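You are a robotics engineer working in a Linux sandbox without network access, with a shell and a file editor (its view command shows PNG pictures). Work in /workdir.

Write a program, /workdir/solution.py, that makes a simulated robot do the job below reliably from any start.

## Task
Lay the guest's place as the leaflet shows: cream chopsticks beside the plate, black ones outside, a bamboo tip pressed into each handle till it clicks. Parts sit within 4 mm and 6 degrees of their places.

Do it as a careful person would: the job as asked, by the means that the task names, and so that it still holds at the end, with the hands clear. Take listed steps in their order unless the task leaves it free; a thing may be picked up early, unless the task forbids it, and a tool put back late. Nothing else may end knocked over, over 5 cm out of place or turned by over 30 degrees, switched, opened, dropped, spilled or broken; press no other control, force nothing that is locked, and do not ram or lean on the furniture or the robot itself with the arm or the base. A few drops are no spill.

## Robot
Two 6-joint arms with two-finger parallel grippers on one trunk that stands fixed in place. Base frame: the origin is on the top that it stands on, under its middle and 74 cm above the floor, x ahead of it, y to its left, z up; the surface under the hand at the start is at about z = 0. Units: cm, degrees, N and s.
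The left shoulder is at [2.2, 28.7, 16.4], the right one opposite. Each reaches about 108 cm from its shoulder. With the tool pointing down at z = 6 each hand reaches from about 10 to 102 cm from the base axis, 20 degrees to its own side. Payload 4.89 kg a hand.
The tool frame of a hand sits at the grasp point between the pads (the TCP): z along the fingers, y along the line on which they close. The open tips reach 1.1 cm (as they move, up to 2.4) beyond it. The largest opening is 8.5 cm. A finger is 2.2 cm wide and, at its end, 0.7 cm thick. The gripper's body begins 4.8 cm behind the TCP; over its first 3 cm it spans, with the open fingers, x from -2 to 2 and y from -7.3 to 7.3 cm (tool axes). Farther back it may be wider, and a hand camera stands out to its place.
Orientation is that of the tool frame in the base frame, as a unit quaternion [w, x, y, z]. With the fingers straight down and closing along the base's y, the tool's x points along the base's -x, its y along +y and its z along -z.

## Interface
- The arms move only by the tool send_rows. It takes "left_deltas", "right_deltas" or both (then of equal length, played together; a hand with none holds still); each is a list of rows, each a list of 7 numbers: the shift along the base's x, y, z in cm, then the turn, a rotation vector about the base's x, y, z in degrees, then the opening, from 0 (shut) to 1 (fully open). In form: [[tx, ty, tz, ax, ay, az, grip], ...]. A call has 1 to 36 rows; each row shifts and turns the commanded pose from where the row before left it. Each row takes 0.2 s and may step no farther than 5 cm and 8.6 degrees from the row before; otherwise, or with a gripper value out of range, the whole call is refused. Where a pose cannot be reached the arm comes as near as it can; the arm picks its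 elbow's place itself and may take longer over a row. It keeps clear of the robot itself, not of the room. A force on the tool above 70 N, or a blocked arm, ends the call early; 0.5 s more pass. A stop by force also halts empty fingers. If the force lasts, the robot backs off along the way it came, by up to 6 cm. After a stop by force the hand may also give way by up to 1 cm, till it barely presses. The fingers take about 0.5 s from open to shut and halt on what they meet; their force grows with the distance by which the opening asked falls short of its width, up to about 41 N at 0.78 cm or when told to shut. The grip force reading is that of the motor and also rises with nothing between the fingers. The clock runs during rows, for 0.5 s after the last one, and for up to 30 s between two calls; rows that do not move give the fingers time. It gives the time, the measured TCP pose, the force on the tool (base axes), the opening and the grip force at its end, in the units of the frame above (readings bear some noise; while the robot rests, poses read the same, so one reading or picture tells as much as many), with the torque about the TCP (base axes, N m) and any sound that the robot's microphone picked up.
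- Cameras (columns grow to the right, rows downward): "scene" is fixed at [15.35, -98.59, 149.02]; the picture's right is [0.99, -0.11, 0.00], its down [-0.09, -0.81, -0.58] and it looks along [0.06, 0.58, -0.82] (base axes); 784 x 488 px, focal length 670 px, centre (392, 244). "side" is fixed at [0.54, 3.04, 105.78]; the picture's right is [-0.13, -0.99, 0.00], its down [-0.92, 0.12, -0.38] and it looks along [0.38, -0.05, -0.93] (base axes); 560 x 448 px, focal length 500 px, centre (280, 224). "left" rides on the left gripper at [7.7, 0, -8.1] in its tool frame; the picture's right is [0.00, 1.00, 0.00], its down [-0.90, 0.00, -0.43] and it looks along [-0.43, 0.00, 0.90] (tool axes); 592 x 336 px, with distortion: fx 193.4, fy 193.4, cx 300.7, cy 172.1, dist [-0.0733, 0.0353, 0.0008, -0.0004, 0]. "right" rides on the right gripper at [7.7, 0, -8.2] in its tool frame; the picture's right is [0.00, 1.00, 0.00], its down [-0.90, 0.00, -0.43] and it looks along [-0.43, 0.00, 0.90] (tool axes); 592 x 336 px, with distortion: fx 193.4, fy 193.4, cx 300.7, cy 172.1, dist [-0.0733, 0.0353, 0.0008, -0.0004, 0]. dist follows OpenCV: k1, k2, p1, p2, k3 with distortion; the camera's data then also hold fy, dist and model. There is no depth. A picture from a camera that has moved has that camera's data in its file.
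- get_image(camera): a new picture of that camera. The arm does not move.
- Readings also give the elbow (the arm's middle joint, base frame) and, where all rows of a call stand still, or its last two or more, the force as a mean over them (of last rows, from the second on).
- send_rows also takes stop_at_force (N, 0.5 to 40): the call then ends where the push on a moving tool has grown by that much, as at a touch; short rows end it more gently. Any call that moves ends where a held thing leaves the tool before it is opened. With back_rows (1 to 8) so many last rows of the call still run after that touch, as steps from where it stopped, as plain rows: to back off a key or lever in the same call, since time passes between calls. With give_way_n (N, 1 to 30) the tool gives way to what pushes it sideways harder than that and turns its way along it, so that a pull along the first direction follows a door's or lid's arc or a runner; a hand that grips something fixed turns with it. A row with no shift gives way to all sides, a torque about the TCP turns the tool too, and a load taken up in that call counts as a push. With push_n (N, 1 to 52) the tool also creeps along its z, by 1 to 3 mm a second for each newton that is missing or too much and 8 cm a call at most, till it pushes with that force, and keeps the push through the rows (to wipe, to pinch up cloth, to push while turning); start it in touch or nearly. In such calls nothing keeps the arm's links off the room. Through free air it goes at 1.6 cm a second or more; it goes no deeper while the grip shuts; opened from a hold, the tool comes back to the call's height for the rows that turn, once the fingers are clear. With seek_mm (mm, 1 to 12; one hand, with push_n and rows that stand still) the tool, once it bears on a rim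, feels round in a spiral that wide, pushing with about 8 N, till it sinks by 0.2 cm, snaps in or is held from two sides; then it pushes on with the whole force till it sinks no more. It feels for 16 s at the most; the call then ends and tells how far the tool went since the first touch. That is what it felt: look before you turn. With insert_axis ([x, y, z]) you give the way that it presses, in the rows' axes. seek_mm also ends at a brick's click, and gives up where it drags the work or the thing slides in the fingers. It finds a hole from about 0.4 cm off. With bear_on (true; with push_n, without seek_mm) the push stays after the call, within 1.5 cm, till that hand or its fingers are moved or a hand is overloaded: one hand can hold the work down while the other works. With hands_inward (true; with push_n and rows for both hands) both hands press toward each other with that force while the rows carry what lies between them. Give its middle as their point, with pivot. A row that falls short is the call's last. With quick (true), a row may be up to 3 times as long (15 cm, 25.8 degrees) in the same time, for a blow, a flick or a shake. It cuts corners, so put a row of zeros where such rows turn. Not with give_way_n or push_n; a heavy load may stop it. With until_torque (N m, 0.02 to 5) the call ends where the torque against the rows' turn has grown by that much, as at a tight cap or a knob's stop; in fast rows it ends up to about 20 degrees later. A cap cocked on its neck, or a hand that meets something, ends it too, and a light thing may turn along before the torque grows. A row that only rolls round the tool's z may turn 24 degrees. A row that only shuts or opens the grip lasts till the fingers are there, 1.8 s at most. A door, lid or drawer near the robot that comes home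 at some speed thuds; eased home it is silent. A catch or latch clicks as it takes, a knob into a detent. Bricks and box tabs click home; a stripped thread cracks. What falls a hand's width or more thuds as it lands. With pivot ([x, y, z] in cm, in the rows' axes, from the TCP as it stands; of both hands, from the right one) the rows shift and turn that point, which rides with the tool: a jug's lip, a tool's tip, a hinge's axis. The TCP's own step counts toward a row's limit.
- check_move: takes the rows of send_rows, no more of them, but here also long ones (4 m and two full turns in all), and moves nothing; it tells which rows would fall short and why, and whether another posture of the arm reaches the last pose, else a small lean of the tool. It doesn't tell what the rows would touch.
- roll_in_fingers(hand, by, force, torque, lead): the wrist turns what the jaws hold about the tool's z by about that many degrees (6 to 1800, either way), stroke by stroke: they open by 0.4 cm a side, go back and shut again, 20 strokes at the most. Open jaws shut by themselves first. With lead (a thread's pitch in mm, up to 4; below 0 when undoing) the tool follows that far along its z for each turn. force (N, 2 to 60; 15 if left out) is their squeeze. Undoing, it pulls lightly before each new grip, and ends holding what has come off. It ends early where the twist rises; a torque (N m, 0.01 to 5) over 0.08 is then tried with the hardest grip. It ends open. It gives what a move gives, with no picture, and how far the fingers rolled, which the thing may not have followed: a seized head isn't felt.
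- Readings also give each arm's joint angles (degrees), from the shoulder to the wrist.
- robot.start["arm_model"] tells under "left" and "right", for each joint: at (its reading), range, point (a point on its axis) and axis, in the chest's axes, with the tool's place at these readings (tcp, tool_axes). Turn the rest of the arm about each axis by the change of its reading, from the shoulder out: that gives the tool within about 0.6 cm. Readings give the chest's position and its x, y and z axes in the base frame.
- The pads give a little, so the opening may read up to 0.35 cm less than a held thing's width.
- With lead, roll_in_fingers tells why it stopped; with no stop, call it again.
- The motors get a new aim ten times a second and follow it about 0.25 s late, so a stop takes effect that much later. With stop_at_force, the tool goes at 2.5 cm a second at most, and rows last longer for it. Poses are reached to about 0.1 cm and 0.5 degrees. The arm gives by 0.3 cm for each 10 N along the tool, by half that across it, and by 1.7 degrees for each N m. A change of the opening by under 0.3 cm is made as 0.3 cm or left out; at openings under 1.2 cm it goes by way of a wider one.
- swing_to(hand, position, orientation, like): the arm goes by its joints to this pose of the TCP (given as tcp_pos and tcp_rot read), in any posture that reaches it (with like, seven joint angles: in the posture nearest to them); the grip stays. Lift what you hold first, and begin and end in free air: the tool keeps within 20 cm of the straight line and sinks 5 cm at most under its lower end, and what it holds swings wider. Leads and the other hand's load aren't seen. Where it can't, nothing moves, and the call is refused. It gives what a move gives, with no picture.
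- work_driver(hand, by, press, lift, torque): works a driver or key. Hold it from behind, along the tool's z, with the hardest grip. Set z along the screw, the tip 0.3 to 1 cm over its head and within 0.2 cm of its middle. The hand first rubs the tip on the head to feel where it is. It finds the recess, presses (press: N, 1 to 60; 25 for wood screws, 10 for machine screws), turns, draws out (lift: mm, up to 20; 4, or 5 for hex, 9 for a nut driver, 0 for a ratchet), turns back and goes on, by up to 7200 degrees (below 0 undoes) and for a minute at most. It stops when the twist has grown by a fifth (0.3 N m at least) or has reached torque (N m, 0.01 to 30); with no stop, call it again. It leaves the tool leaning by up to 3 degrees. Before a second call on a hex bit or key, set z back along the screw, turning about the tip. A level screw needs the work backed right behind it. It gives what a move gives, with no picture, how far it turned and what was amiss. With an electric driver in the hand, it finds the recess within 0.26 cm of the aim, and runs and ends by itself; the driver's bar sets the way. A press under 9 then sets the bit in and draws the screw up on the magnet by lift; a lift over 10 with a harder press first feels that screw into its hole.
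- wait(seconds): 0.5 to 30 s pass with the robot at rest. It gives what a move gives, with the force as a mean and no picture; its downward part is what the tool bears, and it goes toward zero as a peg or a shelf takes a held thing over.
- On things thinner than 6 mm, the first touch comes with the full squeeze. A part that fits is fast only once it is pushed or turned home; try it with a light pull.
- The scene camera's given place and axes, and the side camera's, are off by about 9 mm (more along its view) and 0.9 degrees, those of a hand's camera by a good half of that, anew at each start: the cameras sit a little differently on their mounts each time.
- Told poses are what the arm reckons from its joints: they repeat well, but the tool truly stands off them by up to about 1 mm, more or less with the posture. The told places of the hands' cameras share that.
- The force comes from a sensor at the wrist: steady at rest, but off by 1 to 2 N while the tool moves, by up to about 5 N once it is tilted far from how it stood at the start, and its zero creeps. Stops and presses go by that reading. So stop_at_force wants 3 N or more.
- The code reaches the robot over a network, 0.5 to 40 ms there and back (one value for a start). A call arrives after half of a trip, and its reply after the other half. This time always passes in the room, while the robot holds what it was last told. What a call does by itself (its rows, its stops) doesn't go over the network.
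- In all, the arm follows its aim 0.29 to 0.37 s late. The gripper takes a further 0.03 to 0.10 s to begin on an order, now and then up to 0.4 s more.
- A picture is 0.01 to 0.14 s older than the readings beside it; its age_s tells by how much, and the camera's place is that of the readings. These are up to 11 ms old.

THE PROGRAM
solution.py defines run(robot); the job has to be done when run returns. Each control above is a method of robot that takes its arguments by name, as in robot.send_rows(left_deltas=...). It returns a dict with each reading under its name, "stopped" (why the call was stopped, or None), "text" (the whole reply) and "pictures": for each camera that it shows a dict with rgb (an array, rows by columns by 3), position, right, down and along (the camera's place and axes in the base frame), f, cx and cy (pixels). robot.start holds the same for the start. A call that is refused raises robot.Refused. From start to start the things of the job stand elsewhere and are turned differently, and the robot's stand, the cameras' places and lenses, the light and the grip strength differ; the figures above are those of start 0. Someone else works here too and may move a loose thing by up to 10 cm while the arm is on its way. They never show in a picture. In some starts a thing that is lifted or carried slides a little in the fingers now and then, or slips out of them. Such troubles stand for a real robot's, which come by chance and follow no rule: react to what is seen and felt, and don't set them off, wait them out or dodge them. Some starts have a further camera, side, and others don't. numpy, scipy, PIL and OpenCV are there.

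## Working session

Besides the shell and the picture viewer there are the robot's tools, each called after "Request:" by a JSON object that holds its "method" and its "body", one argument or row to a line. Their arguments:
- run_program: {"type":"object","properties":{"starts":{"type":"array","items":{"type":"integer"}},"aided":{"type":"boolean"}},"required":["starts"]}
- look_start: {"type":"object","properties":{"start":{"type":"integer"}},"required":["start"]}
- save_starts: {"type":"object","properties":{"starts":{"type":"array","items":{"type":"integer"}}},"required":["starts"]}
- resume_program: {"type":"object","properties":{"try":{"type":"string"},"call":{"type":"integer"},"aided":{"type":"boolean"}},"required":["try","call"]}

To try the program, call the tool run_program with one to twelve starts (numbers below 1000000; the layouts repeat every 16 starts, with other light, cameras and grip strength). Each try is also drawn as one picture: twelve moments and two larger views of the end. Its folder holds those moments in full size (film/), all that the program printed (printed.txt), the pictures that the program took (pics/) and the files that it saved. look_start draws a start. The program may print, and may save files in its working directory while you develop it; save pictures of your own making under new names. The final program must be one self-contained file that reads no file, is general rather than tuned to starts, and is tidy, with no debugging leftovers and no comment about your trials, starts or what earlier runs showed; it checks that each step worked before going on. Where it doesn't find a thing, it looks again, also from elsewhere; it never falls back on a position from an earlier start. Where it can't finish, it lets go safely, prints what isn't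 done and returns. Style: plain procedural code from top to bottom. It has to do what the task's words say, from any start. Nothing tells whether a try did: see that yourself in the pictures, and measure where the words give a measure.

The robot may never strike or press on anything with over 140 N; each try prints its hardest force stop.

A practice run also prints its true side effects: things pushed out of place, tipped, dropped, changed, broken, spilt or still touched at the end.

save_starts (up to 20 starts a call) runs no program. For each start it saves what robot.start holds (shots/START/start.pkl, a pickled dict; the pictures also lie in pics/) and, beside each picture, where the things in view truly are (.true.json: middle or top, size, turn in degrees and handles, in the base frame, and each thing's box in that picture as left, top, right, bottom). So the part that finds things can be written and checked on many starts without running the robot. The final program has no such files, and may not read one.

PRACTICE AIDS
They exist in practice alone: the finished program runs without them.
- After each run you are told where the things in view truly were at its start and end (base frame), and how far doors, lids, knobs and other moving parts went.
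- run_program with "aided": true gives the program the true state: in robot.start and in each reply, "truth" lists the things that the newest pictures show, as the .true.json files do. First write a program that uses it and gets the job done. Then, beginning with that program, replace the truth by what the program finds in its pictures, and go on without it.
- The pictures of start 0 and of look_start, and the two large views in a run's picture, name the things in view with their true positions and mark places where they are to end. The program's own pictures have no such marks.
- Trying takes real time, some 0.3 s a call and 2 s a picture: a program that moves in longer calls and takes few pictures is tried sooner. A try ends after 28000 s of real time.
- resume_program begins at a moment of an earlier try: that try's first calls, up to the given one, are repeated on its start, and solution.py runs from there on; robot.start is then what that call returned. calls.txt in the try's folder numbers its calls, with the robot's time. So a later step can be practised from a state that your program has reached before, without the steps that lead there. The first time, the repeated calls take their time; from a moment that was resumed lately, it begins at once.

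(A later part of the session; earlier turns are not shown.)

```bash
cd /workdir; mkdir -p dev view; python3 -c "
import json,pickle
for s in range(16):
    d=pickle.load(open(f'shots/{s}/start.pkl','rb'))
    print('==',s,list(d['pictures']),d['left_tcp_pos'],d['right_tcp_pos'],d['chest position'], d['pictures']['scene']['position'], d['pictures'].get('side',{}).get('position'))
    t=json.load(open(f'shots/{s}/pics/000_scene.true.json'))
    for x in t['things']: print('   ',x['name'],x['centre'],x['size'],x['yaw'],x['tilt'])
" | cut -c1-220
```

```text
== 0 ['scene', 'right', 'left', 'side'] [54.28, 14.41, 26.26] [63.16, -29.84, 30.91] [0.01, 0.0, 16.4] [ 15.35 -98.59 149.02] [  0.54   3.04 105.78]
    lacquer place board [30.2, 3.4, 0.7] [34.0, 28.0, 1.4] -86.0 0
    chopstick rest [26.2, 43.2, 1.4] [12.4, 2.2, 1.8] -93.0 0
    bone plate [43.0, 39.0, 1.7] [14.0, 14.0, 2.4] -93.0 0
    handleless cup [30.4, 32.0, 3.1] [5.6, 5.5, 5.2] -93.0 0
    cream chopstick handle [25.9, -22.2, 2.2] [0.9, 0.9, 16.5] -87.0 90
    cream chopstick handle [26.2, -27.2, 2.2] [0.9, 0.9, 16.5] -87.0 90
    black chopstick handle [26.4, -32.2, 2.2] [0.9, 0.9, 16.5] -87.0 90
    black chopstick handle [26.7, -37.2, 2.2] [0.9, 0.9, 16.5] -87.0 90
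    bamboo tip [41.0, -21.5, 2.0] [0.7, 0.7, 8.7] -87.0 90
    bamboo tip [41.3, -26.5, 2.0] [0.7, 0.7, 8.7] -87.0 90
    bamboo tip [41.5, -31.4, 2.0] [0.7, 0.7, 8.7] -87.0 90
    bamboo tip [41.8, -36.5, 2.0] [0.7, 0.7, 8.7] -87.0 90
    place setting leaflet [58.6, 3.5, 13.3] [42.0, 19.3, 26.5] -90.0 0
    china tray [37.0, 39.4, 0.7] [24.0, 31.0, 1.3] -93.0 0
    chopstick tray [32.2, -29.4, 1.1] [24.0, 31.0, 2.3] -87.0 0
== 1 ['scene', 'right', 'left', 'side'] [55.38, 8.71, 32.55] [60.54, -37.99, 31.12] [-0.0, -0.0, 16.39] [ 41.5  -88.35 110.06] [  6.41   8.48 108.84]
    lacquer place board [30.3, -0.5, 0.7] [34.0, 28.0, 1.4] -13.0 0
    chopstick rest [28.5, 39.3, 1.4] [12.4, 2.2, 1.8] -97.0 0
    bone plate [45.0, 34.1, 1.7] [14.0, 14.0, 2.4] -97.0 0
    handleless cup [31.9, 27.8, 3.1] [5.6, 5.5, 5.2] -97.0 0
    cream chopstick handle [30.0, -24.7, 2.2] [0.9, 0.9, 16.5] -88.0 90
    cream chopstick handle [30.1, -29.7, 2.2] [0.9, 0.9, 16.5] -88.0 90
    black chopstick handle [30.3, -34.7, 2.2] [0.9, 0.9, 16.5] -88.0 90
    black chopstick handle [30.4, -39.7, 2.2] [0.9, 0.9, 16.5] -88.0 90
    bamboo tip [45.1, -24.4, 2.0] [0.7, 0.7, 8.7] -88.0 90
    bamboo tip [45.2, -29.4, 2.0] [0.7, 0.7, 8.7] -88.0 90
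    bamboo tip [45.4, -34.3, 2.0] [0.7, 0.7, 8.7] -89.0 90
    bamboo tip [45.5, -39.4, 2.0] [0.7, 0.7, 8.7] -88.0 90
    place setting leaflet [64.0, -3.4, 13.3] [42.0, 19.3, 26.5] -89.0 0
    chopstick tray [36.2, -32.1, 1.1] [24.0, 31.0, 2.3] -88.0 0
    china tray [39.0, 34.9, 0.7] [24.0, 31.0, 1.3] -97.0 0
== 2 ['scene', 'right', 'left', 'side'] [48.64, 27.98, 30.08] [54.85, -24.09, 28.97] [-0.03, 0.01, 16.4] [  9.86 -98.7  142.51] [  6.46   8.93 106.43]
    lacquer place board [37.6, 9.5, 0.7] [34.0, 28.0, 1.4] -90.0 0
    chopstick rest [25.4, 44.8, 1.4] [12.4, 2.2, 1.8] -88.0 0
    bone plate [42.5, 42.2, 1.7] [14.0, 14.0, 2.4] -88.0 0
    handleless cup [30.6, 34.0, 3.1] [5.6, 5.5, 5.2] -88.0 0
    cream chopstick handle [30.8, -14.9, 2.2] [0.9, 0.9, 16.5] -91.0 90
    cream chopstick handle [30.7, -19.9, 2.2] [0.9, 0.9, 16.5] -91.0 90
    black chopstick handle [30.6, -24.9, 2.2] [0.9, 0.9, 16.5] -91.0 90
    black chopstick handle [30.5, -29.9, 2.2] [0.9, 0.9, 16.5] -91.0 90
    bamboo tip [45.9, -15.3, 2.0] [0.7, 0.7, 8.7] -91.0 90
    bamboo tip [45.8, -20.3, 2.0] [0.7, 0.7, 8.7] -91.0 90
    bamboo tip [45.7, -25.2, 2.0] [0.7, 0.7, 8.7] -91.0 90
    bamboo tip [45.6, -30.3, 2.0] [0.7, 0.7, 8.7] -91.0 90
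    place setting leaflet [65.3, 10.9, 13.3] [42.0, 19.3, 26.5] -93.0 0
    chopstick tray [36.6, -22.6, 1.1] [24.0, 31.0, 2.3] -91.0 0
    china tray [36.5, 42.0, 0.7] [24.0, 31.0, 1.3] -88.0 0
== 3 ['scene', 'right', 'left', 'side'] [61.95, 19.96, 30.92] [51.83, -37.34, 34.13] [-0.01, 0.01, 16.4] [  5.17 -73.41  62.45] [  41.72 -143.     98.22]
    lacquer place board [32.2, 3.7, 0.7] [34.0, 28.0, 1.4] -91.0 0
    chopstick rest [24.0, 40.5, 1.4] [12.4, 2.2, 1.8] -84.0 0
    bone plate [41.2, 39.0, 1.7] [14.0, 14.0, 2.4] -84.0 0
    handleless cup [29.8, 30.1, 3.1] [5.6, 5.5, 5.2] -84.0 0
    cream chopstick handle [24.8, -21.6, 2.2] [0.9, 0.9, 16.5] -90.0 90
    cream chopstick handle [24.9, -26.6, 2.2] [0.9, 0.9, 16.5] -90.0 90
    black chopstick handle [24.9, -31.6, 2.2] [0.9, 0.9, 16.5] -90.0 90
    black chopstick handle [24.9, -36.6, 2.2] [0.9, 0.9, 16.5] -90.0 90
    bamboo tip [39.9, -21.6, 2.0] [0.7, 0.7, 8.7] -89.0 90
    bamboo tip [40.0, -26.6, 2.0] [0.7, 0.7, 8.7] -89.0 90
    bamboo tip [40.0, -31.5, 2.0] [0.7, 0.7, 8.7] -90.0 90
    bamboo tip [40.0, -36.6, 2.0] [0.7, 0.7, 8.7] -89.0 90
    place setting leaflet [60.8, -0.1, 13.3] [42.0, 19.3, 26.5] -89.0 0
    chopstick tray [30.8, -29.1, 1.1] [24.0, 31.0, 2.3] -90.0 0
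    china tray [35.2, 38.4, 0.7] [24.0, 31.0, 1.3] -84.0 0
== 4 ['scene', 'right', 'left', 'side'] [61.49, 13.2, 28.79] [55.69, -27.88, 29.01] [-0.01, 0.0, 16.41] [ -48.66 -101.63  116.83] [  9.6  -13.68 104.86]
    lacquer place board [31.0, 4.3, 0.7] [34.0, 28.0, 1.4] -92.0 0
    chopstick rest [23.6, 42.5, 1.4] [12.4, 2.2, 1.8] -91.0 0
    bone plate [40.6, 39.0, 1.7] [14.0, 14.0, 2.4] -91.0 0
    handleless cup [28.3, 31.4, 3.1] [5.6, 5.5, 5.2] -91.0 0
    cream chopstick handle [26.3, -20.2, 2.2] [0.9, 0.9, 16.5] -92.0 90
    cream chopstick handle [26.2, -25.2, 2.2] [0.9, 0.9, 16.5] -92.0 90
    black chopstick handle [26.0, -30.2, 2.2] [0.9, 0.9, 16.5] -92.0 90
    black chopstick handle [25.8, -35.2, 2.2] [0.9, 0.9, 16.5] -92.0 90
    bamboo tip [41.4, -20.8, 2.0] [0.7, 0.7, 8.7] -92.0 90
    bamboo tip [41.2, -25.8, 2.0] [0.7, 0.7, 8.7] -92.0 90
    bamboo tip [41.1, -30.7, 2.0] [0.7, 0.7, 8.7] -92.0 90
    bamboo tip [40.9, -35.8, 2.0] [0.7, 0.7, 8.7] -92.0 90
    place setting leaflet [61.1, -0.7, 13.3] [42.0, 19.3, 26.5] -90.0 0
    chopstick tray [32.0, -27.9, 1.1] [24.0, 31.0, 2.3] -92.0 0
== 5 ['scene', 'right', 'left', 'side'] [57.8, 13.34, 26.77] [61.75, -34.33, 29.61] [0.01, 0.01, 16.38] [ 38.21 -82.65 113.49] [ -32.24 -100.81   58.6 ]
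    lacquer place board [33.0, 2.5, 0.7] [34.0, 28.0, 1.4] -91.0 0
    chopstick rest [20.5, 37.2, 1.4] [12.4, 2.2, 1.8] -87.0 0
    bone plate [37.6, 34.9, 1.7] [14.0, 14.0, 2.4] -87.0 0
    handleless cup [25.9, 26.5, 3.1] [5.6, 5.5, 5.2] -87.0 0
    cream chopstick handle [27.2, -21.0, 2.2] [0.9, 0.9, 16.5] -90.0 90
    cream chopstick handle [27.2, -26.0, 2.2] [0.9, 0.9, 16.5] -90.0 90
    black chopstick handle [27.2, -31.0, 2.2] [0.9, 0.9, 16.5] -90.0 90
    black chopstick handle [27.2, -36.0, 2.2] [0.9, 0.9, 16.5] -90.0 90
    bamboo tip [42.3, -21.0, 2.0] [0.7, 0.7, 8.7] -90.0 90
    bamboo tip [42.3, -26.0, 2.0] [0.7, 0.7, 8.7] -90.0 90
    bamboo tip [42.3, -30.9, 2.0] [0.7, 0.7, 8.7] -90.0 90
    bamboo tip [42.3, -36.0, 2.0] [0.7, 0.7, 8.7] -90.0 90
    place setting leaflet [61.0, 1.5, 13.3] [42.0, 19.3, 26.5] -90.0 0
    chopstick tray [33.1, -28.5, 1.1] [24.0, 31.0, 2.3] -90.0 0
    china tray [31.6, 34.6, 0.7] [24.0, 31.0, 1.3] -87.0 0
== 6 ['scene', 'right', 'left', 'side'] [54.79, 12.08, 33.64] [62.86, -37.0, 24.63] [0.0, 0.01, 16.41] [  49.65 -119.07  133.19] [ -1.1    7.22 106.35]
    lacquer place board [37.2, 3.3, 0.7] [34.0, 28.0, 1.4] -94.0 0
    chopstick rest [25.7, 41.5, 1.4] [12.4, 2.2, 1.8] -88.0 0
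    bone plate [42.8, 39.1, 1.7] [14.0, 14.0, 2.4] -88.0 0
    handleless cup [31.0, 30.8, 3.1] [5.6, 5.5, 5.2] -88.0 0
    cream chopstick handle [32.1, -21.8, 2.2] [0.9, 0.9, 16.5] -90.0 90
    cream chopstick handle [32.1, -26.8, 2.2] [0.9, 0.9, 16.5] -90.0 90
    black chopstick handle [32.1, -31.8, 2.2] [0.9, 0.9, 16.5] -90.0 90
    black chopstick handle [32.1, -36.8, 2.2] [0.9, 0.9, 16.5] -90.0 90
    bamboo tip [47.2, -21.8, 2.0] [0.7, 0.7, 8.7] -90.0 90
    bamboo tip [47.2, -26.8, 2.0] [0.7, 0.7, 8.7] -90.0 90
    bamboo tip [47.2, -31.7, 2.0] [0.7, 0.7, 8.7] -90.0 90
    bamboo tip [47.2, -36.8, 2.0] [0.7, 0.7, 8.7] -90.0 90
    place setting leaflet [63.6, 3.5, 13.3] [42.0, 19.3, 26.5] -90.0 0
    chopstick tray [38.0, -29.3, 1.1] [24.0, 31.0, 2.3] -90.0 0
== 7 ['scene', 'right', 'left', 'side'] [50.77, 23.92, 31.71] [56.31, -20.05, 30.53] [0.0, 0.01, 16.4] [  5.13 -65.9   62.81] [  42.98 -178.86  123.8 ]
    lacquer place board [31.0, 9.2, 0.7] [34.0, 28.0, 1.4] 169.0 0
    chopstick rest [26.2, 46.3, 1.4] [12.4, 2.2, 1.8] -94.0 0
    bone plate [42.9, 41.9, 1.7] [14.0, 14.0, 2.4] -94.0 0
    handleless cup [30.2, 35.0, 3.1] [5.6, 5.5, 5.2] -94.0 0
    cream chopstick handle [30.1, -16.1, 2.2] [0.9, 0.9, 16.5] -87.0 90
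    cream chopstick handle [30.4, -21.1, 2.2] [0.9, 0.9, 16.5] -87.0 90
    black chopstick handle [30.6, -26.1, 2.2] [0.9, 0.9, 16.5] -87.0 90
    black chopstick handle [30.9, -31.1, 2.2] [0.9, 0.9, 16.5] -87.0 90
    bamboo tip [45.2, -15.4, 2.0] [0.7, 0.7, 8.7] -87.0 90
    bamboo tip [45.5, -20.4, 2.0] [0.7, 0.7, 8.7] -87.0 90
    bamboo tip [45.7, -25.3, 2.0] [0.7, 0.7, 8.7] -87.0 90
    bamboo tip [46.0, -30.4, 2.0] [0.7, 0.7, 8.7] -87.0 90
    place setting leaflet [65.6, 11.0, 13.3] [42.0, 19.3, 26.5] -94.0 0
    chopstick tray [36.4, -23.3, 1.1] [24.0, 31.0, 2.3] -87.0 0
    china tray [36.9, 42.3, 0.7] [24.0, 31.0, 1.3] -94.0 0
== 8 ['scene', 'right', 'left', 'side'] [53.36, 17.25, 29.55] [54.37, -37.2, 32.24] [-0.0, -0.0, 16.4] [ 30.25 -78.9   63.79] [-30.06 -55.92  63.93]
    lacquer place board [32.6, 3.8, 0.7] [34.0, 28.0, 1.4] -88.0 0
    chopstick rest [23.8, 43.0, 1.4] [12.4, 2.2, 1.8] -90.0 0
    bone plate [40.8, 39.8, 1.7] [14.0, 14.0, 2.4] -90.0 0
    handleless cup [28.6, 32.0, 3.1] [5.6, 5.5, 5.2] -90.0 0
    cream chopstick handle [26.9, -21.6, 2.2] [0.9, 0.9, 16.5] -93.0 90
    cream chopstick handle [26.7, -26.6, 2.2] [0.9, 0.9, 16.5] -93.0 90
    black chopstick handle [26.5, -31.6, 2.2] [0.9, 0.9, 16.5] -93.0 90
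    black chopstick handle [26.2, -36.6, 2.2] [0.9, 0.9, 16.5] -93.0 90
    bamboo tip [42.0, -22.4, 2.0] [0.7, 0.7, 8.7] -93.0 90
    bamboo tip [41.8, -27.4, 2.0] [0.7, 0.7, 8.7] -93.0 90
    bamboo tip [41.6, -32.3, 2.0] [0.7, 0.7, 8.7] -93.0 90
    bamboo tip [41.3, -37.3, 2.0] [0.7, 0.7, 8.7] -93.0 90
    place setting leaflet [59.7, 2.0, 13.3] [42.0, 19.3, 26.5] -92.0 0
    chopstick tray [32.5, -29.4, 1.1] [24.0, 31.0, 2.3] -93.0 0
    china tray [34.8, 39.8, 0.7] [24.0, 31.0, 1.3] -90.0 0
== 9 ['scene', 'right', 'left', 'side'] [51.4, 22.3, 30.28] [52.67, -19.33, 27.52] [0.01, -0.0, 16.4] [ -48.53 -109.68  109.1 ] [  8.7  -95.6  147.49]
    lacquer place board [32.6, 8.5, 0.7] [34.0, 28.0, 1.4] -90.0 0
    chopstick rest [23.6, 48.5, 1.4] [12.4, 2.2, 1.8] -96.0 0
    bone plate [40.2, 43.5, 1.7] [14.0, 14.0, 2.4] -96.0 0
    handleless cup [27.2, 37.0, 3.1] [5.6, 5.5, 5.2] -96.0 0
    cream chopstick handle [25.0, -16.4, 2.2] [0.9, 0.9, 16.5] -93.0 90
    cream chopstick handle [24.8, -21.4, 2.2] [0.9, 0.9, 16.5] -93.0 90
    black chopstick handle [24.5, -26.4, 2.2] [0.9, 0.9, 16.5] -93.0 90
    black chopstick handle [24.3, -31.4, 2.2] [0.9, 0.9, 16.5] -93.0 90
    bamboo tip [40.1, -17.2, 2.0] [0.7, 0.7, 8.7] -93.0 90
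    bamboo tip [39.9, -22.2, 2.0] [0.7, 0.7, 8.7] -93.0 90
    bamboo tip [39.6, -27.1, 2.0] [0.7, 0.7, 8.7] -93.0 90
    bamboo tip [39.4, -32.2, 2.0] [0.7, 0.7, 8.7] -93.0 90
    place setting leaflet [59.2, 3.3, 13.3] [42.0, 19.3, 26.5] -87.0 0
    chopstick tray [30.6, -24.2, 1.1] [24.0, 31.0, 2.3] -93.0 0
    china tray [34.2, 44.1, 0.7] [24.0, 31.0, 1.3] -96.0 0
== 10 ['scene', 'right', 'left', 'side'] [56.02, 2.92, 24.12] [53.71, -42.35, 34.31] [0.01, -0.0, 16.41] [  21.55 -120.53  137.24] [  5.08 -26.84 105.1 ]
    lacquer place board [35.1, -1.6, 0.7] [34.0, 28.0, 1.4] -95.0 0
    chopstick rest [24.6, 35.2, 1.4] [12.4, 2.2, 1.8] -91.0 0
    bone plate [41.5, 31.6, 1.7] [14.0, 14.0, 2.4] -91.0 0
    handleless cup [29.2, 24.1, 3.1] [5.6, 5.5, 5.2] -91.0 0
    cream chopstick handle [32.1, -26.0, 2.2] [0.9, 0.9, 16.5] -90.0 90
    cream chopstick handle [32.1, -31.0, 2.2] [0.9, 0.9, 16.5] -90.0 90
    black chopstick handle [32.1, -36.0, 2.2] [0.9, 0.9, 16.5] -90.0 90
    black chopstick handle [32.1, -41.0, 2.2] [0.9, 0.9, 16.5] -90.0 90
    bamboo tip [47.3, -26.0, 2.0] [0.7, 0.7, 8.7] -90.0 90
    bamboo tip [47.3, -31.0, 2.0] [0.7, 0.7, 8.7] -90.0 90
    bamboo tip [47.3, -36.0, 2.0] [0.7, 0.7, 8.7] -90.0 90
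    bamboo tip [47.3, -41.0, 2.0] [0.7, 0.7, 8.7] -90.0 90
    place setting leaflet [66.4, 1.4, 13.3] [42.0, 19.3, 26.5] -89.0 0
    chopstick tray [38.1, -33.5, 1.1] [24.0, 31.0, 2.3] -90.0 0
    china tray [35.5, 31.7, 0.7] [24.0, 31.0, 1.3] -91.0 0
== 11 ['scene', 'right', 'left', 'side'] [53.78, 15.96, 24.64] [49.42, -34.43, 27.87] [-0.01, 0.0, 16.4] [  15.41 -125.93  120.93] [  3.01 -20.13 103.39]
    lacquer place board [32.3, 3.3, 0.7] [34.0, 28.0, 1.4] -89.0 0
    chopstick rest [23.7, 41.2, 1.4] [12.4, 2.2, 1.8] -83.0 0
    bone plate [41.0, 40.1, 1.7] [14.0, 14.0, 2.4] -83.0 0
    handleless cup [29.8, 30.9, 3.1] [5.6, 5.5, 5.2] -83.0 0
    cream chopstick handle [27.1, -21.0, 2.2] [0.9, 0.9, 16.5] -90.0 90
    cream chopstick handle [27.1, -26.0, 2.2] [0.9, 0.9, 16.5] -90.0 90
    black chopstick handle [27.1, -31.0, 2.2] [0.9, 0.9, 16.5] -90.0 90
    black chopstick handle [27.1, -36.0, 2.2] [0.9, 0.9, 16.5] -90.0 90
    bamboo tip [42.3, -21.0, 2.0] [0.7, 0.7, 8.7] -90.0 90
    bamboo tip [42.3, -26.0, 2.0] [0.7, 0.7, 8.7] -90.0 90
    bamboo tip [42.3, -31.0, 2.0] [0.7, 0.7, 8.7] -90.0 90
    bamboo tip [42.3, -36.0, 2.0] [0.7, 0.7, 8.7] -90.0 90
    place setting leaflet [61.3, -0.3, 13.3] [42.0, 19.3, 26.5] -91.0 0
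    chopstick tray [33.1, -28.5, 1.1] [24.0, 31.0, 2.3] -90.0 0
    china tray [35.0, 39.4, 0.7] [24.0, 31.0, 1.3] -83.0 0
== 12 ['scene', 'right', 'left', 'side'] [58.83, 11.13, 29.48] [63.43, -41.92, 31.73] [-0.01, -0.0, 16.39] [-48.26 -83.9  148.63] [-11.04  11.14 147.5 ]
    lacquer place board [32.2, 3.3, 0.7] [34.0, 28.0, 1.4] -90.0 0
    chopstick rest [19.8, 43.7, 1.4] [12.4, 2.2, 1.8] -91.0 0
    bone plate [36.8, 40.2, 1.7] [14.0, 14.0, 2.4] -91.0 0
    handleless cup [24.4, 32.6, 3.1] [5.6, 5.5, 5.2] -91.0 0
    cream chopstick handle [24.5, -22.0, 2.2] [0.9, 0.9, 16.5] -88.0 90
    cream chopstick handle [24.7, -27.0, 2.2] [0.9, 0.9, 16.5] -88.0 90
    black chopstick handle [24.9, -32.0, 2.2] [0.9, 0.9, 16.5] -88.0 90
    black chopstick handle [25.0, -37.0, 2.2] [0.9, 0.9, 16.5] -88.0 90
    bamboo tip [39.6, -21.6, 2.0] [0.7, 0.7, 8.7] -88.0 90
    bamboo tip [39.8, -26.6, 2.0] [0.7, 0.7, 8.7] -88.0 90
    bamboo tip [39.9, -31.5, 2.0] [0.7, 0.7, 8.7] -88.0 90
    bamboo tip [40.1, -36.6, 2.0] [0.7, 0.7, 8.7] -88.0 90
    place setting leaflet [59.0, -2.0, 13.3] [42.0, 19.3, 26.5] -87.0 0
== 13 ['scene', 'right', 'left', 'side'] [53.94, 15.5, 30.55] [50.58, -24.25, 33.22] [0.01, -0.0, 16.41] [ 16.56 -83.99 108.48] [ -8.69  -4.78 102.3 ]
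    lacquer place board [32.6, 3.5, 0.7] [34.0, 28.0, 1.4] -90.0 0
    chopstick rest [19.5, 38.9, 1.4] [12.4, 2.2, 1.8] -89.0 0
    bone plate [36.6, 36.1, 1.7] [14.0, 14.0, 2.4] -89.0 0
    handleless cup [24.6, 28.0, 3.1] [5.6, 5.5, 5.2] -89.0 0
    cream chopstick handle [27.1, -21.0, 2.2] [0.9, 0.9, 16.5] -90.0 90
    cream chopstick handle [27.1, -26.0, 2.2] [0.9, 0.9, 16.5] -90.0 90
    black chopstick handle [27.1, -31.0, 2.2] [0.9, 0.9, 16.5] -90.0 90
    black chopstick handle [27.1, -36.0, 2.2] [0.9, 0.9, 16.5] -90.0 90
    bamboo tip [42.3, -21.0, 2.0] [0.7, 0.7, 8.7] -90.0 90
    bamboo tip [42.3, -26.0, 2.0] [0.7, 0.7, 8.7] -90.0 90
    bamboo tip [42.3, -31.0, 2.0] [0.7, 0.7, 8.7] -90.0 90
    bamboo tip [42.3, -36.0, 2.0] [0.7, 0.7, 8.7] -90.0 90
    place setting leaflet [59.5, 4.3, 13.3] [42.0, 19.3, 26.5] -90.0 0
    chopstick tray [33.1, -28.5, 1.1] [24.0, 31.0, 2.3] -90.0 0
    china tray [30.6, 36.0, 0.7] [24.0, 31.0, 1.3] -89.0 0
== 14 ['scene', 'right', 'left', 'side'] [54.45, 13.51, 30.53] [56.77, -41.26, 26.44] [-0.0, 0.01, 16.4] [  16.9  -173.32  149.71] [  7.64 -11.32 107.93]
    lacquer place board [30.5, -1.2, 0.7] [34.0, 28.0, 1.4] 86.0 0
    chopstick rest [25.5, 36.4, 1.4] [12.4, 2.2, 1.8] -88.0 0
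    bone plate [42.6, 33.9, 1.7] [14.0, 14.0, 2.4] -88.0 0
    handleless cup [30.7, 25.6, 3.1] [5.6, 5.5, 5.2] -88.0 0
    cream chopstick handle [32.1, -26.0, 2.2] [0.9, 0.9, 16.5] -90.0 90
    cream chopstick handle [32.1, -31.0, 2.2] [0.9, 0.9, 16.5] -90.0 90
    black chopstick handle [32.1, -36.0, 2.2] [0.9, 0.9, 16.5] -90.0 90
    black chopstick handle [32.1, -41.0, 2.2] [0.9, 0.9, 16.5] -90.0 90
    bamboo tip [47.3, -26.0, 2.0] [0.7, 0.7, 8.7] -90.0 90
    bamboo tip [47.3, -31.0, 2.0] [0.7, 0.7, 8.7] -90.0 90
    bamboo tip [47.3, -36.0, 2.0] [0.7, 0.7, 8.7] -90.0 90
    bamboo tip [47.3, -41.0, 2.0] [0.7, 0.7, 8.7] -90.0 90
    place setting leaflet [66.0, -0.9, 13.3] [42.0, 19.3, 26.5] -90.0 0
    chopstick tray [38.1, -33.5, 1.1] [24.0, 31.0, 2.3] -90.0 0
    china tray [36.6, 33.7, 0.7] [24.0, 31.0, 1.3] -88.0 0
== 15 ['scene', 'right', 'left', 'side'] [54.22, 14.6, 28.15] [64.47, -31.51, 27.22] [0.0, 0.01, 16.4] [ 40.43 -75.58  64.97] [ -1.81   2.4  105.82]
    lacquer place board [32.9, 4.4, 0.7] [34.0, 28.0, 1.4] -88.0 0
    chopstick rest [23.2, 43.2, 1.4] [12.4, 2.2, 1.8] -96.0 0
    bone plate [39.8, 38.3, 1.7] [14.0, 14.0, 2.4] -96.0 0
    handleless cup [26.8, 31.8, 3.1] [5.6, 5.5, 5.2] -96.0 0
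    cream chopstick handle [24.5, -22.3, 2.2] [0.9, 0.9, 16.5] -86.0 90
    cream chopstick handle [24.8, -27.3, 2.2] [0.9, 0.9, 16.5] -86.0 90
    black chopstick handle [25.1, -32.3, 2.2] [0.9, 0.9, 16.5] -86.0 90
    black chopstick handle [25.5, -37.3, 2.2] [0.9, 0.9, 16.5] -86.0 90
    bamboo tip [39.5, -21.3, 2.0] [0.7, 0.7, 8.7] -86.0 90
    bamboo tip [39.9, -26.3, 2.0] [0.7, 0.7, 8.7] -86.0 90
    bamboo tip [40.2, -31.2, 2.0] [0.7, 0.7, 8.7] -86.0 90
    bamboo tip [40.5, -36.3, 2.0] [0.7, 0.7, 8.7] -86.0 90
    place setting leaflet [60.7, -0.3, 13.3] [42.0, 19.3, 26.5] -90.0 0
    china tray [33.8, 38.9, 0.7] [24.0, 31.0, 1.3] -96.0 0
    chopstick tray [30.9, -29.4, 1.1] [24.0, 31.0, 2.3] -86.0 0
```

```bash
cd /workdir; python3 -c "
import cv2,numpy as np
for cam in ['scene','side']:
  ims=[cv2.imread(f'shots/{s}/pics/000_{cam}.png') for s in range(16)]
  print([i.shape for i in ims])
  ims=[cv2.resize(i,(ims[0].shape[1],ims[0].shape[0])) for i in ims]
  for k in range(4):
    g=ims[4*k:4*k+4]
    cv2.imwrite(f'view/{cam}_{k}.png',np.vstack([np.hstack(g[:2]),np.hstack(g[2:])]))
"
```

```text
[(488, 784, 3), (488, 784, 3), (488, 784, 3), (488, 784, 3), (488, 784, 3), (488, 784, 3), (488, 784, 3), (488, 784, 3), (488, 784, 3), (488, 784, 3), (488, 784, 3), (488, 784, 3), (488, 784, 3), (488, 784, 3), (488, 784, 3), (488, 784, 3)]
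[(448, 560, 3), (448, 560, 3), (448, 560, 3), (448, 560, 3), (448, 560, 3), (448, 560, 3), (448, 560, 3), (448, 560, 3), (448, 560, 3), (448, 560, 3), (448, 560, 3), (448, 560, 3), (448, 560, 3), (448, 560, 3), (448, 560, 3), (448, 560, 3)]
```

View /workdir/view/side_0.png

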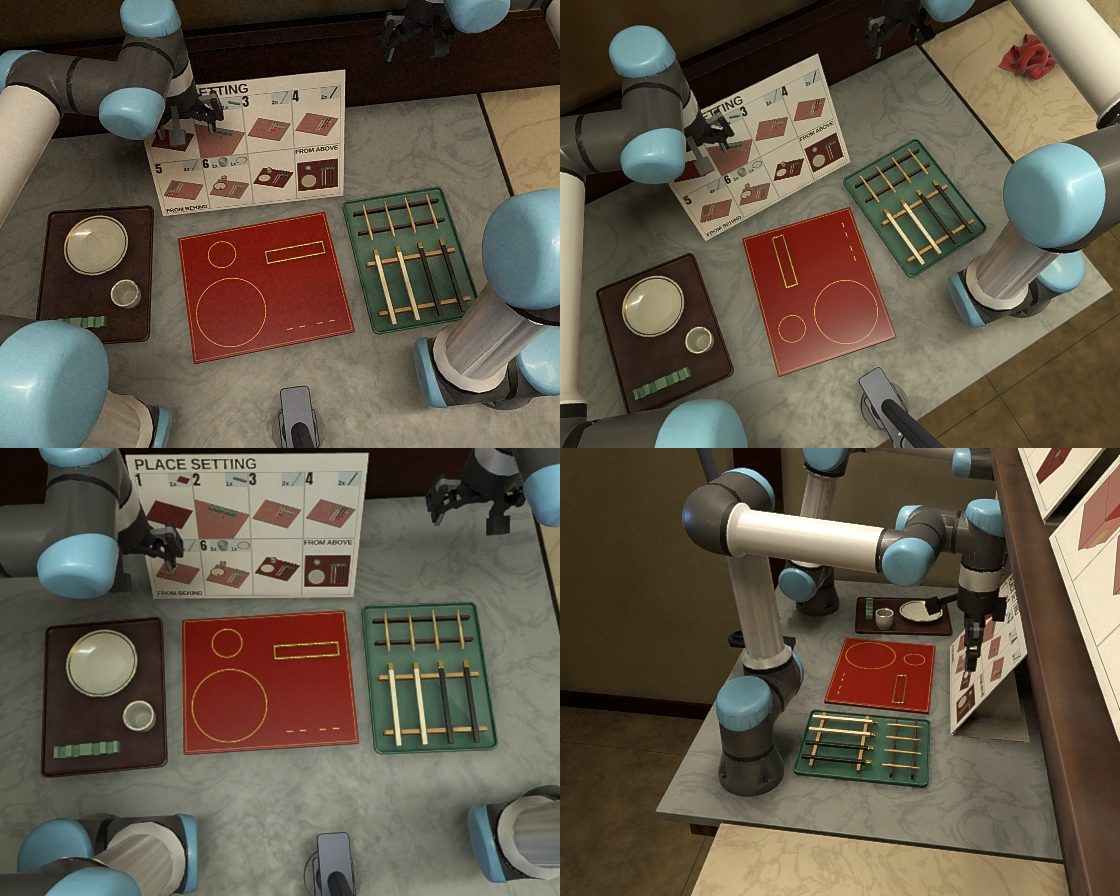

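View /workdir/view/scene_0.png

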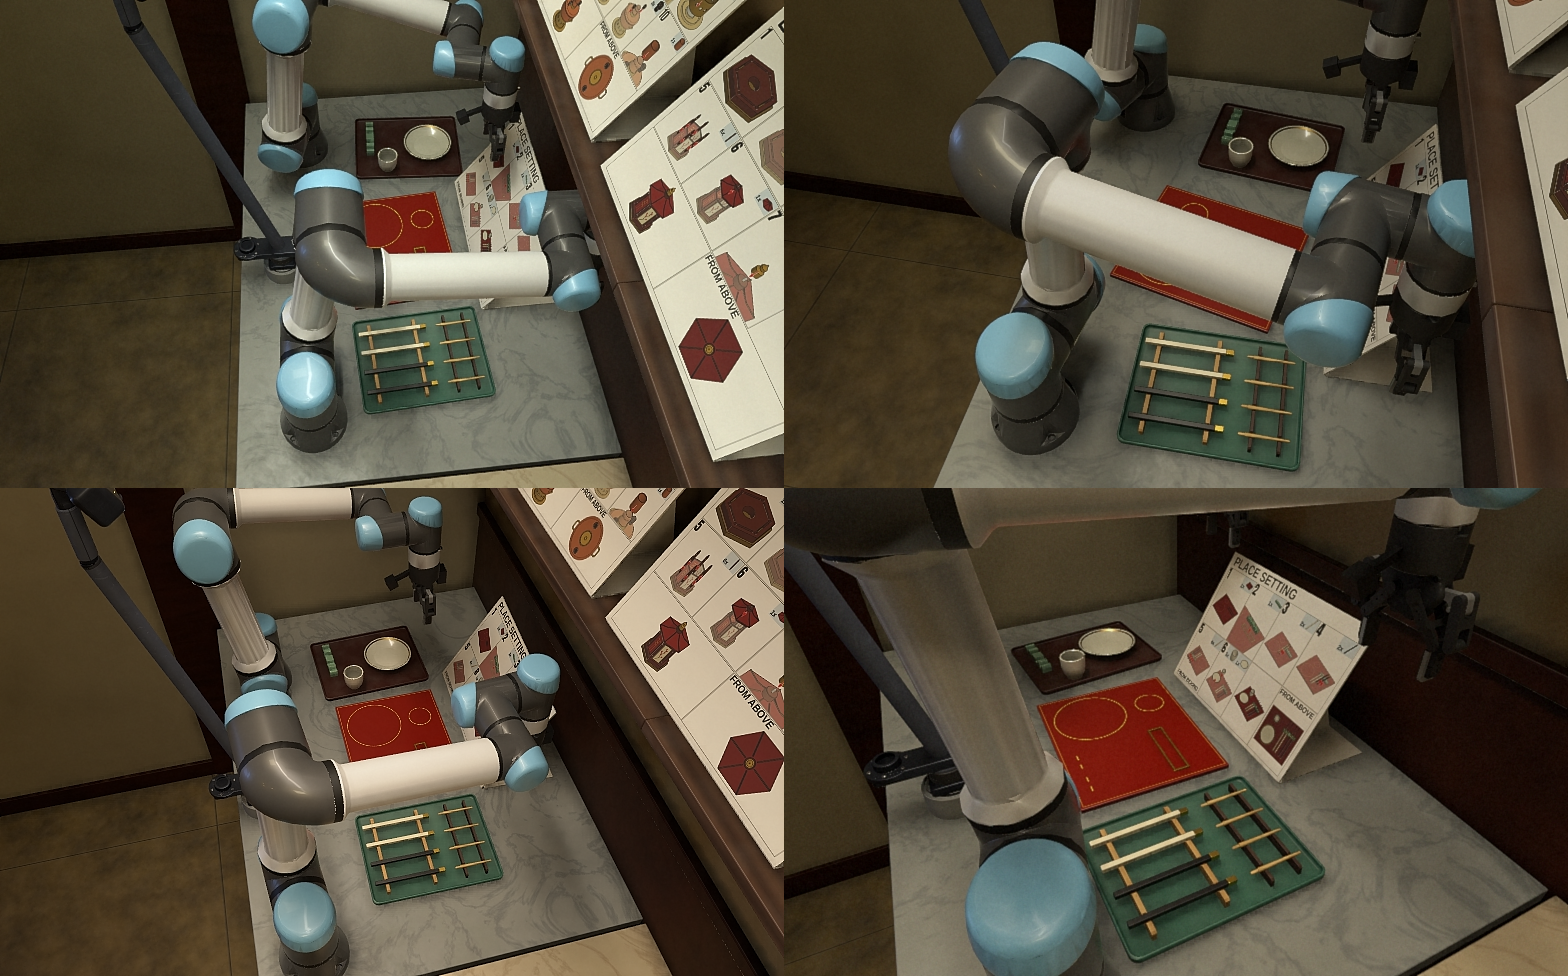

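Request:
{"method": "look_start", "body": {
  "start": 1
}}

```text
t: 0.0
left_tcp_pos: [55.38, 8.71, 32.55]
left_tcp_rot: [0.0, 0.0, 1.0, 0.0]
left_ft_force: [0.0, 0.0, 0.0]
left_torque: [0.0, 0.0, 0.0]
left_width: 8.53
left_gripper_force: 0.1
left_joint angles: [21.0, 12.1, 0.0, 79.7, 91.8, 90.0, 21.0]
left_elbow: [13.99, 38.21, 57.99]
right_tcp_pos: [60.54, -37.99, 31.12]
right_tcp_rot: [0.0, 0.0, 1.0, -0.002]
right_ft_force: [0.0, 0.0, 0.0]
right_torque: [0.0, 0.0, 0.0]
right_width: 8.53
right_gripper_force: 0.0
right_joint angles: [-9.9, 5.3, 0.0, 89.6, 95.0, 90.2, -9.9]
right_elbow: [10.0, -42.0, 58.67]
chest position: [-0.0, -0.0, 16.39]
chest axes: [[1.0, 0.0004, 0.0], [-0.0004, 1.0, 0.0], [0.0, 0.0, 1.0]]
pictures: runs/002_start1/pics/000_scene.png, runs/002_start1/pics/000_right.png, runs/002_start1/pics/000_left.png, runs/002_start1/pics/000_side.png
```

View /workdir/runs/002_start1/pics/000_side.png

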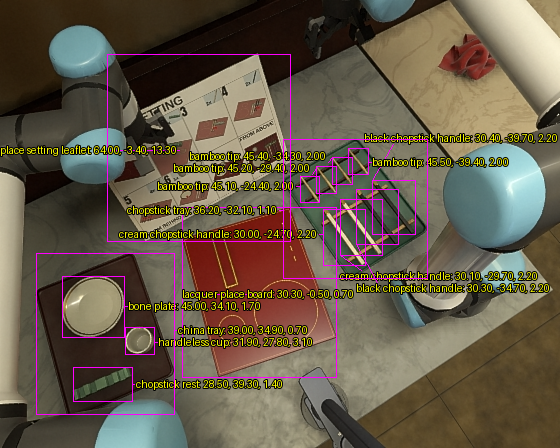

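```bash
cd /workdir; python3 -c "
import cv2,numpy as np
ims=[cv2.resize(cv2.imread(f'shots/{s}/pics/000_scene.png'),None,fx=.55,fy=.55,interpolation=cv2.INTER_AREA) for s in range(4,16)]
cv2.imwrite('view/a.png',np.vstack([np.hstack(ims[3*k:3*k+3]) for k in range(4)]))
"
```

```text
(no output)
```

View /workdir/view/a.png

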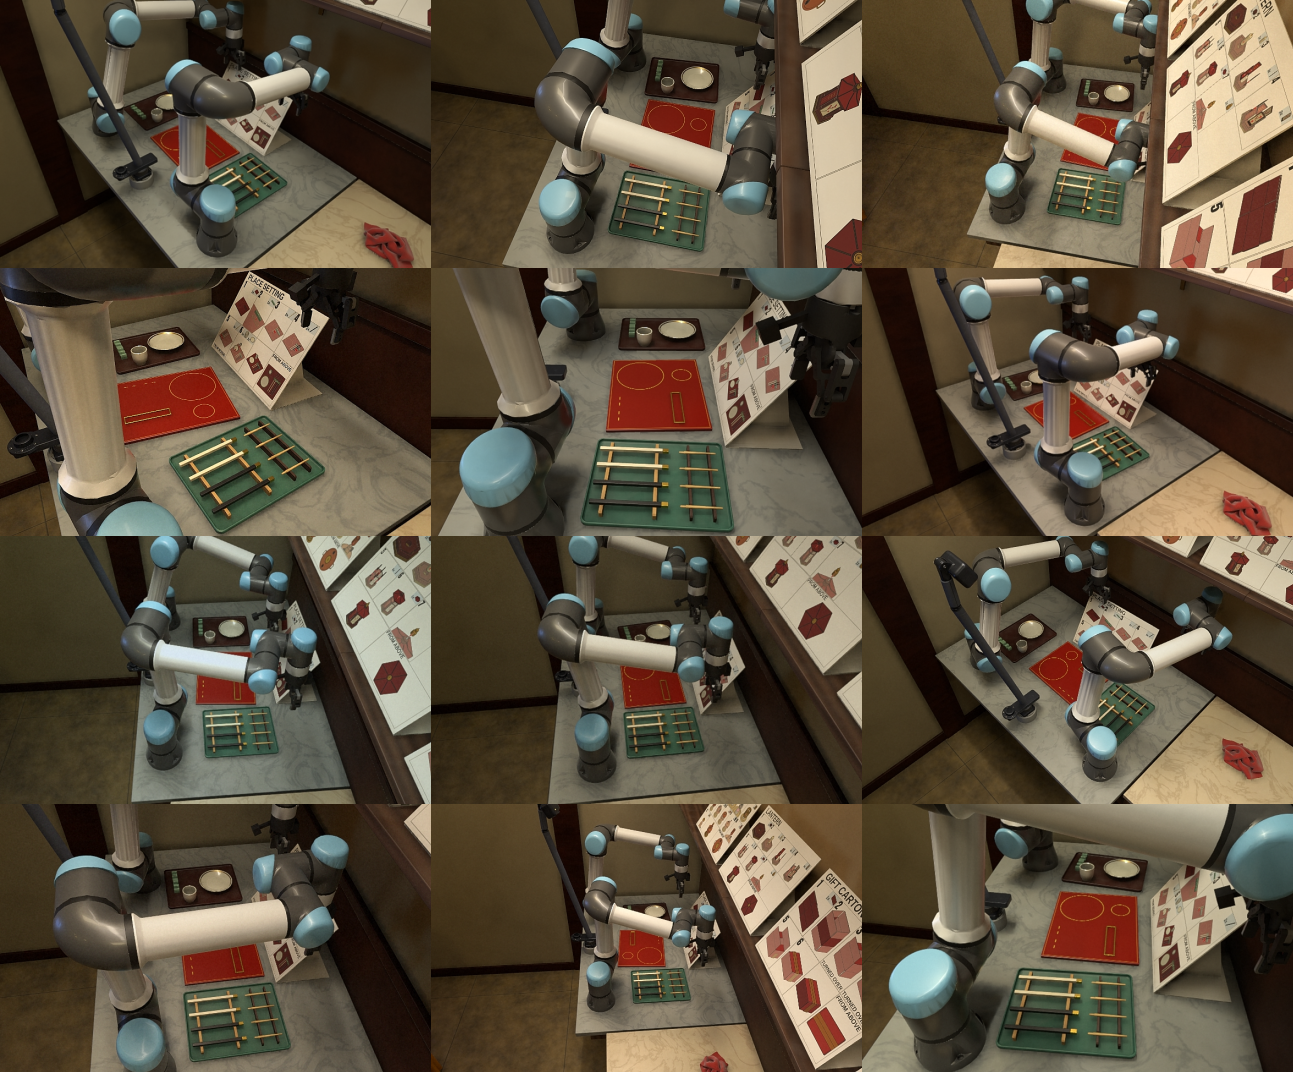

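```bash
cd /workdir; cat > dev/lib0.py <<'EOF'
import numpy as np, cv2, pickle, json
from scipy.spatial.transform import Rotation as Rot

DOWN = np.array([[-1., 0, 0], [0, 1, 0], [0, 0, -1]])
S = {}

def rz(a): return Rot.from_euler('z', a, degrees=True).as_matrix()
def ry(a): return Rot.from_euler('y', a, degrees=True).as_matrix()
def rx(a): return Rot.from_euler('x', a, degrees=True).as_matrix()
def qmat(q): return Rot.from_quat([q[1], q[2], q[3], q[0]]).as_matrix()
def pose(h): return np.array(S['r'][h + '_tcp_pos'], float), qmat(S['r'][h + '_tcp_rot'])

def init(robot):
    S['robot'] = robot; S['r'] = robot.start; S['n'] = 0
    S['grip'] = {h: min(1., robot.start[h + '_width'] / 8.5) for h in ('left', 'right')}

def send(**kw):
    S['r'] = S['robot'].send_rows(**kw)
    if S['r']['stopped']: print('STOP', S['r']['stopped'])
    return S['r']

def rows_to(h, p, R, step=4.0, astep=8.0, n=None):
    p0, R0 = pose(h)
    d = np.array(p) - p0
    rv = Rot.from_matrix(R @ R0.T).as_rotvec(degrees=True)
    n = n or max(1, int(np.ceil(max(np.linalg.norm(d) / step, np.linalg.norm(rv) / astep))))
    return [list(d / n) + list(rv / n) + [S['grip'][h]] for _ in range(n)]

def move(h, p, R=None, step=4.0, astep=8.0, **kw):
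    if R is None: R = pose(h)[1]
    rows = rows_to(h, p, R, step, astep)
    for i in range(0, len(rows), 36):
        r = send(**{h + '_deltas': rows[i:i + 36]}, **kw)
        if r['stopped']: break
    return r

def grip(h, w, n=1):
    S['grip'][h] = w / 8.5
    return send(**{h + '_deltas': [[0, 0, 0, 0, 0, 0, w / 8.5]] * n})

def snap(cam, name):
    r = S['robot'].get_image(camera=cam)
    pic = dict(r['pictures'][cam])
    pic['truth'] = r.get('truth')
    pic['readings'] = {k: v for k, v in S['r'].items() if k not in ('pictures', 'arm_model')}
    pickle.dump(pic, open(f'{name}.pkl', 'wb'))
    return pic

def show(h):
    r = S['r']
    print(h, 't', r['t'], r[h + '_tcp_pos'], r[h + '_tcp_rot'], 'F', r[h + '_ft_force'], 'T', r[h + '_torque'], 'w', r[h + '_width'], r[h + '_gripper_force'], r[h + '_joint angles'])
EOF
cat > dev/e1.py <<'EOF'

def run(robot):
    init(robot)
    print(robot.start.keys())
    print(robot.start.get('truth'))
    r = move('left', [40, 35, 35], DOWN)
    print(r.keys()); print(r['text']); print(r['pictures'].keys())
    move('right', [38, -20, 35], DOWN)
    show('right')
    R = ry(-37.5) @ DOWN
    n = np.array([-0.892, 0, 0.451]); up = np.array([0.451, 0, 0.892])
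    base = np.array([48.95, 3.5, 0])
    k = 0
    r = robot.get_image(camera='side'); print(r.keys(), r['text'])
    for (v, u, d) in [(15, 0, 26), (21, -15, 14.5), (21, -5, 14.5), (21, 5, 14.5), (21, 15, 14.5), (10, 15, 14.5), (10, 5, 14.5), (10, -5, 14.5), (10, -15, 14.5)]:
        cam = base + up * v + np.array([0, u, 0]) + n * d
        p = cam - R @ np.array([7.7, 0, -8.1])
        move('right', p, R)
        show('right')
        robot.wait(seconds=0.5)
        snap('right', f'leaf{k}'); k += 1
    move('right', [35, -15, 30], R)
EOF
cat dev/lib0.py dev/e1.py > solution.py
python3 -c "
import numpy as np
from scipy.spatial.transform import Rotation as Rot
DOWN = np.array([[-1., 0, 0], [0, 1, 0], [0, 0, -1]])
R=Rot.from_euler('y',-37.5,degrees=True).as_matrix()@DOWN
n = np.array([-0.892, 0, 0.451]); up = np.array([0.451, 0, 0.892]);base = np.array([48.95, 3.5, 0])
for v in (10,21):
  cam=base+up*v+n*14.5; p=cam-R@np.array([7.7,0,-8.1]); print(cam,p,(p-base)@n,R[:,2])
"
```

```text
[40.526   3.5    15.4595] [51.5657883   3.5        13.72080095] 3.8547980677705502 [ 0.60876143  0.         -0.79335334]
[45.487   3.5    25.2715] [56.5267883   3.5        23.53280095] 3.8547980677705387 [ 0.60876143  0.         -0.79335334]
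```

Request:
{"method": "run_program", "body": {
  "starts": [0],
  "aided": true
}}

```text
start 0: the program ran to its end; ended at 29 s after 31 calls; force stops 0; side effects: none; picture: runs/003_start0/film.png
truly, at the start (base frame, cm): lacquer place board middle [30.2, 3.4, 0.7], turned -86.0 degrees; chopstick rest middle [26.2, 43.2, 1.4], turned -93.0 degrees; bone plate middle [43.0, 39.0, 1.7], turned -93.0 degrees; handleless cup middle [30.4, 32.0, 3.1], turned -93.0 degrees; cream chopstick handle middle [25.9, -22.2, 2.2], turned -87.0 degrees; cream chopstick handle middle [26.2, -27.2, 2.2], turned -87.0 degrees; black chopstick handle middle [26.4, -32.2, 2.2], turned -87.0 degrees; black chopstick handle middle [26.7, -37.2, 2.2], turned -87.0 degrees; bamboo tip middle [41.0, -21.5, 2.0], turned -87.0 degrees; bamboo tip middle [41.3, -26.5, 2.0], turned -87.0 degrees; bamboo tip middle [41.5, -31.4, 2.0], turned -87.0 degrees; bamboo tip middle [41.8, -36.5, 2.0], turned -87.0 degrees; place setting leaflet middle [58.6, 3.5, 13.3], turned -90.0 degrees; china tray middle [37.0, 39.4, 0.7], turned -93.0 degrees; chopstick tray middle [32.2, -29.4, 1.1], turned -87.0 degrees
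truly, at the end (base frame, cm): lacquer place board middle [30.2, 3.4, 0.7], turned -86.0 degrees; chopstick rest middle [26.2, 43.2, 1.4], turned -93.0 degrees; bone plate middle [43.0, 39.0, 1.7], turned -93.0 degrees; handleless cup middle [30.4, 32.0, 3.1], turned -93.0 degrees; cream chopstick handle middle [25.9, -22.2, 2.2], turned -87.0 degrees; cream chopstick handle middle [26.2, -27.2, 2.2], turned -87.0 degrees; black chopstick handle middle [26.4, -32.2, 2.2], turned -87.0 degrees; black chopstick handle middle [26.7, -37.2, 2.2], turned -87.0 degrees; bamboo tip middle [41.0, -21.5, 2.0], turned -87.0 degrees; bamboo tip middle [41.3, -26.5, 2.0], turned -87.0 degrees; bamboo tip middle [41.5, -31.4, 2.0], turned -87.0 degrees; bamboo tip middle [41.8, -36.5, 2.0], turned -87.0 degrees; chopstick tray middle [32.2, -29.4, 1.1], turned -87.0 degrees; china tray middle [37.0, 39.4, 0.7], turned -93.0 degrees; place setting leaflet middle [58.6, 3.5, 13.3], turned -90.0 degrees
n about the tool's z of", 'chest position', 'chest axes', 'truth', 'pictures'])
t: 2.1
left_tcp_pos: [40.0, 34.97, 35.0]
left_tcp_rot: [0.002, -0.001, 1.0, -0.002]
left_ft_force: [0.7, -0.3, -0.3]
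left_torque: [0.05, 0.1, -0.01]
left_width: 8.51
left_gripper_force: 0.1
left_joint angles: [-11.1, -23.7, 0.0, 108.0, 84.5, 89.8, -11.1]
left_elbow: [-10.6, 37.99, 55.31]
right_tcp_pos: [63.16, -29.84, 30.91]
right_tcp_rot: [0.0, -0.001, 1.0, 0.0]
right_ft_force: [0.2, 0.3, 0.0]
right_torque: [-0.04, 0.02, 0.0]
right_width: 8.51
right_gripper_force: 0.1
right_joint angles: [-1.3, 10.6, 0.0, 83.9, 94.5, 90.0, -1.3]
right_elbow: [13.82, -41.49, 58.21]
left joints allow a turn about the tool's z of: [160.0, -180.0]
chest position: [0.01, 0.0, 16.4]
chest axes: [[1.0, 0.0001, 0.0], [-0.0001, 1.0, 0.0], [0.0, 0.0, 1.0]]
dict_keys([])
right t 4.2 [38.03, -20.01, 34.92] [0.002, 0.0, 1.0, -0.001] F [0.7, -0.4, 0.5] T [0.08, 0.1, 0.0] w 8.51 0.0 [14.4, -17.4, 0.0, 104.3, 87.0, 90.1, 14.4]
dict_keys(['stopped', 'text', 'taken', 'truth', 'pictures']) taken
right t 6.4 [43.55, 3.54, 23.39] [0.317, 0.002, 0.948, 0.0] F [-0.2, 0.5, 0.9] T [-0.07, 0.01, -0.06] w 8.51 0.1 [48.0, 9.0, 0.0, 111.8, 147.5, 116.7, 41.8]
right t 9.2 [56.54, -11.5, 23.62] [0.324, -0.001, 0.946, 0.002] F [0.4, -0.3, 1.1] T [0.02, 0.1, 0.0] w 8.51 0.0 [23.8, 5.6, 0.0, 118.1, 159.2, 104.0, 19.1]
right t 11.7 [56.51, -1.51, 23.46] [0.32, 0.001, 0.947, 0.0] F [-0.3, -0.6, -0.1] T [0.07, -0.09, 0.03] w 8.51 0.0 [34.1, 14.1, 0.0, 106.9, 153.2, 109.9, 28.4]
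right t 14.1 [56.6, 8.46, 23.51] [0.323, -0.003, 0.946, -0.001] F [0.2, -0.1, -0.3] T [0.01, -0.06, 0.02] w 8.51 0.1 [42.1, 23.2, 0.0, 93.7, 146.7, 114.2, 35.3]
right t 16.4 [56.48, 18.5, 23.6] [0.322, 0.002, 0.947, -0.002] F [0.3, -0.3, -0.1] T [0.03, -0.03, 0.01] w 8.51 0.0 [48.5, 33.4, 0.0, 76.9, 137.1, 117.4, 42.1]
right t 19.0 [51.62, 18.5, 13.7] [0.32, -0.002, 0.947, 0.002] F [0.0, -0.2, 0.1] T [0.02, -0.01, 0.01] w 8.51 0.0 [51.5, 36.2, 0.0, 88.1, 150.0, 118.1, 44.7]
right t 21.4 [51.51, 8.54, 13.72] [0.321, 0.002, 0.947, 0.003] F [-0.3, 0.0, 0.1] T [-0.01, -0.07, -0.01] w 8.51 0.0 [45.5, 27.2, 0.0, 104.4, 159.9, 115.4, 39.1]
right t 23.8 [51.57, -1.52, 13.77] [0.321, -0.001, 0.947, -0.002] F [-0.3, -0.1, -0.6] T [0.01, -0.11, 0.0] w 8.51 0.1 [37.5, 19.2, 0.0, 118.0, 168.4, 111.9, 31.2]
right t 26.2 [51.57, -11.49, 13.65] [0.322, -0.002, 0.947, -0.002] F [0.0, 0.2, 0.1] T [-0.03, -0.02, -0.03] w 8.51 0.0 [26.8, 11.9, 0.0, 129.8, 176.0, 106.0, 21.6]
```

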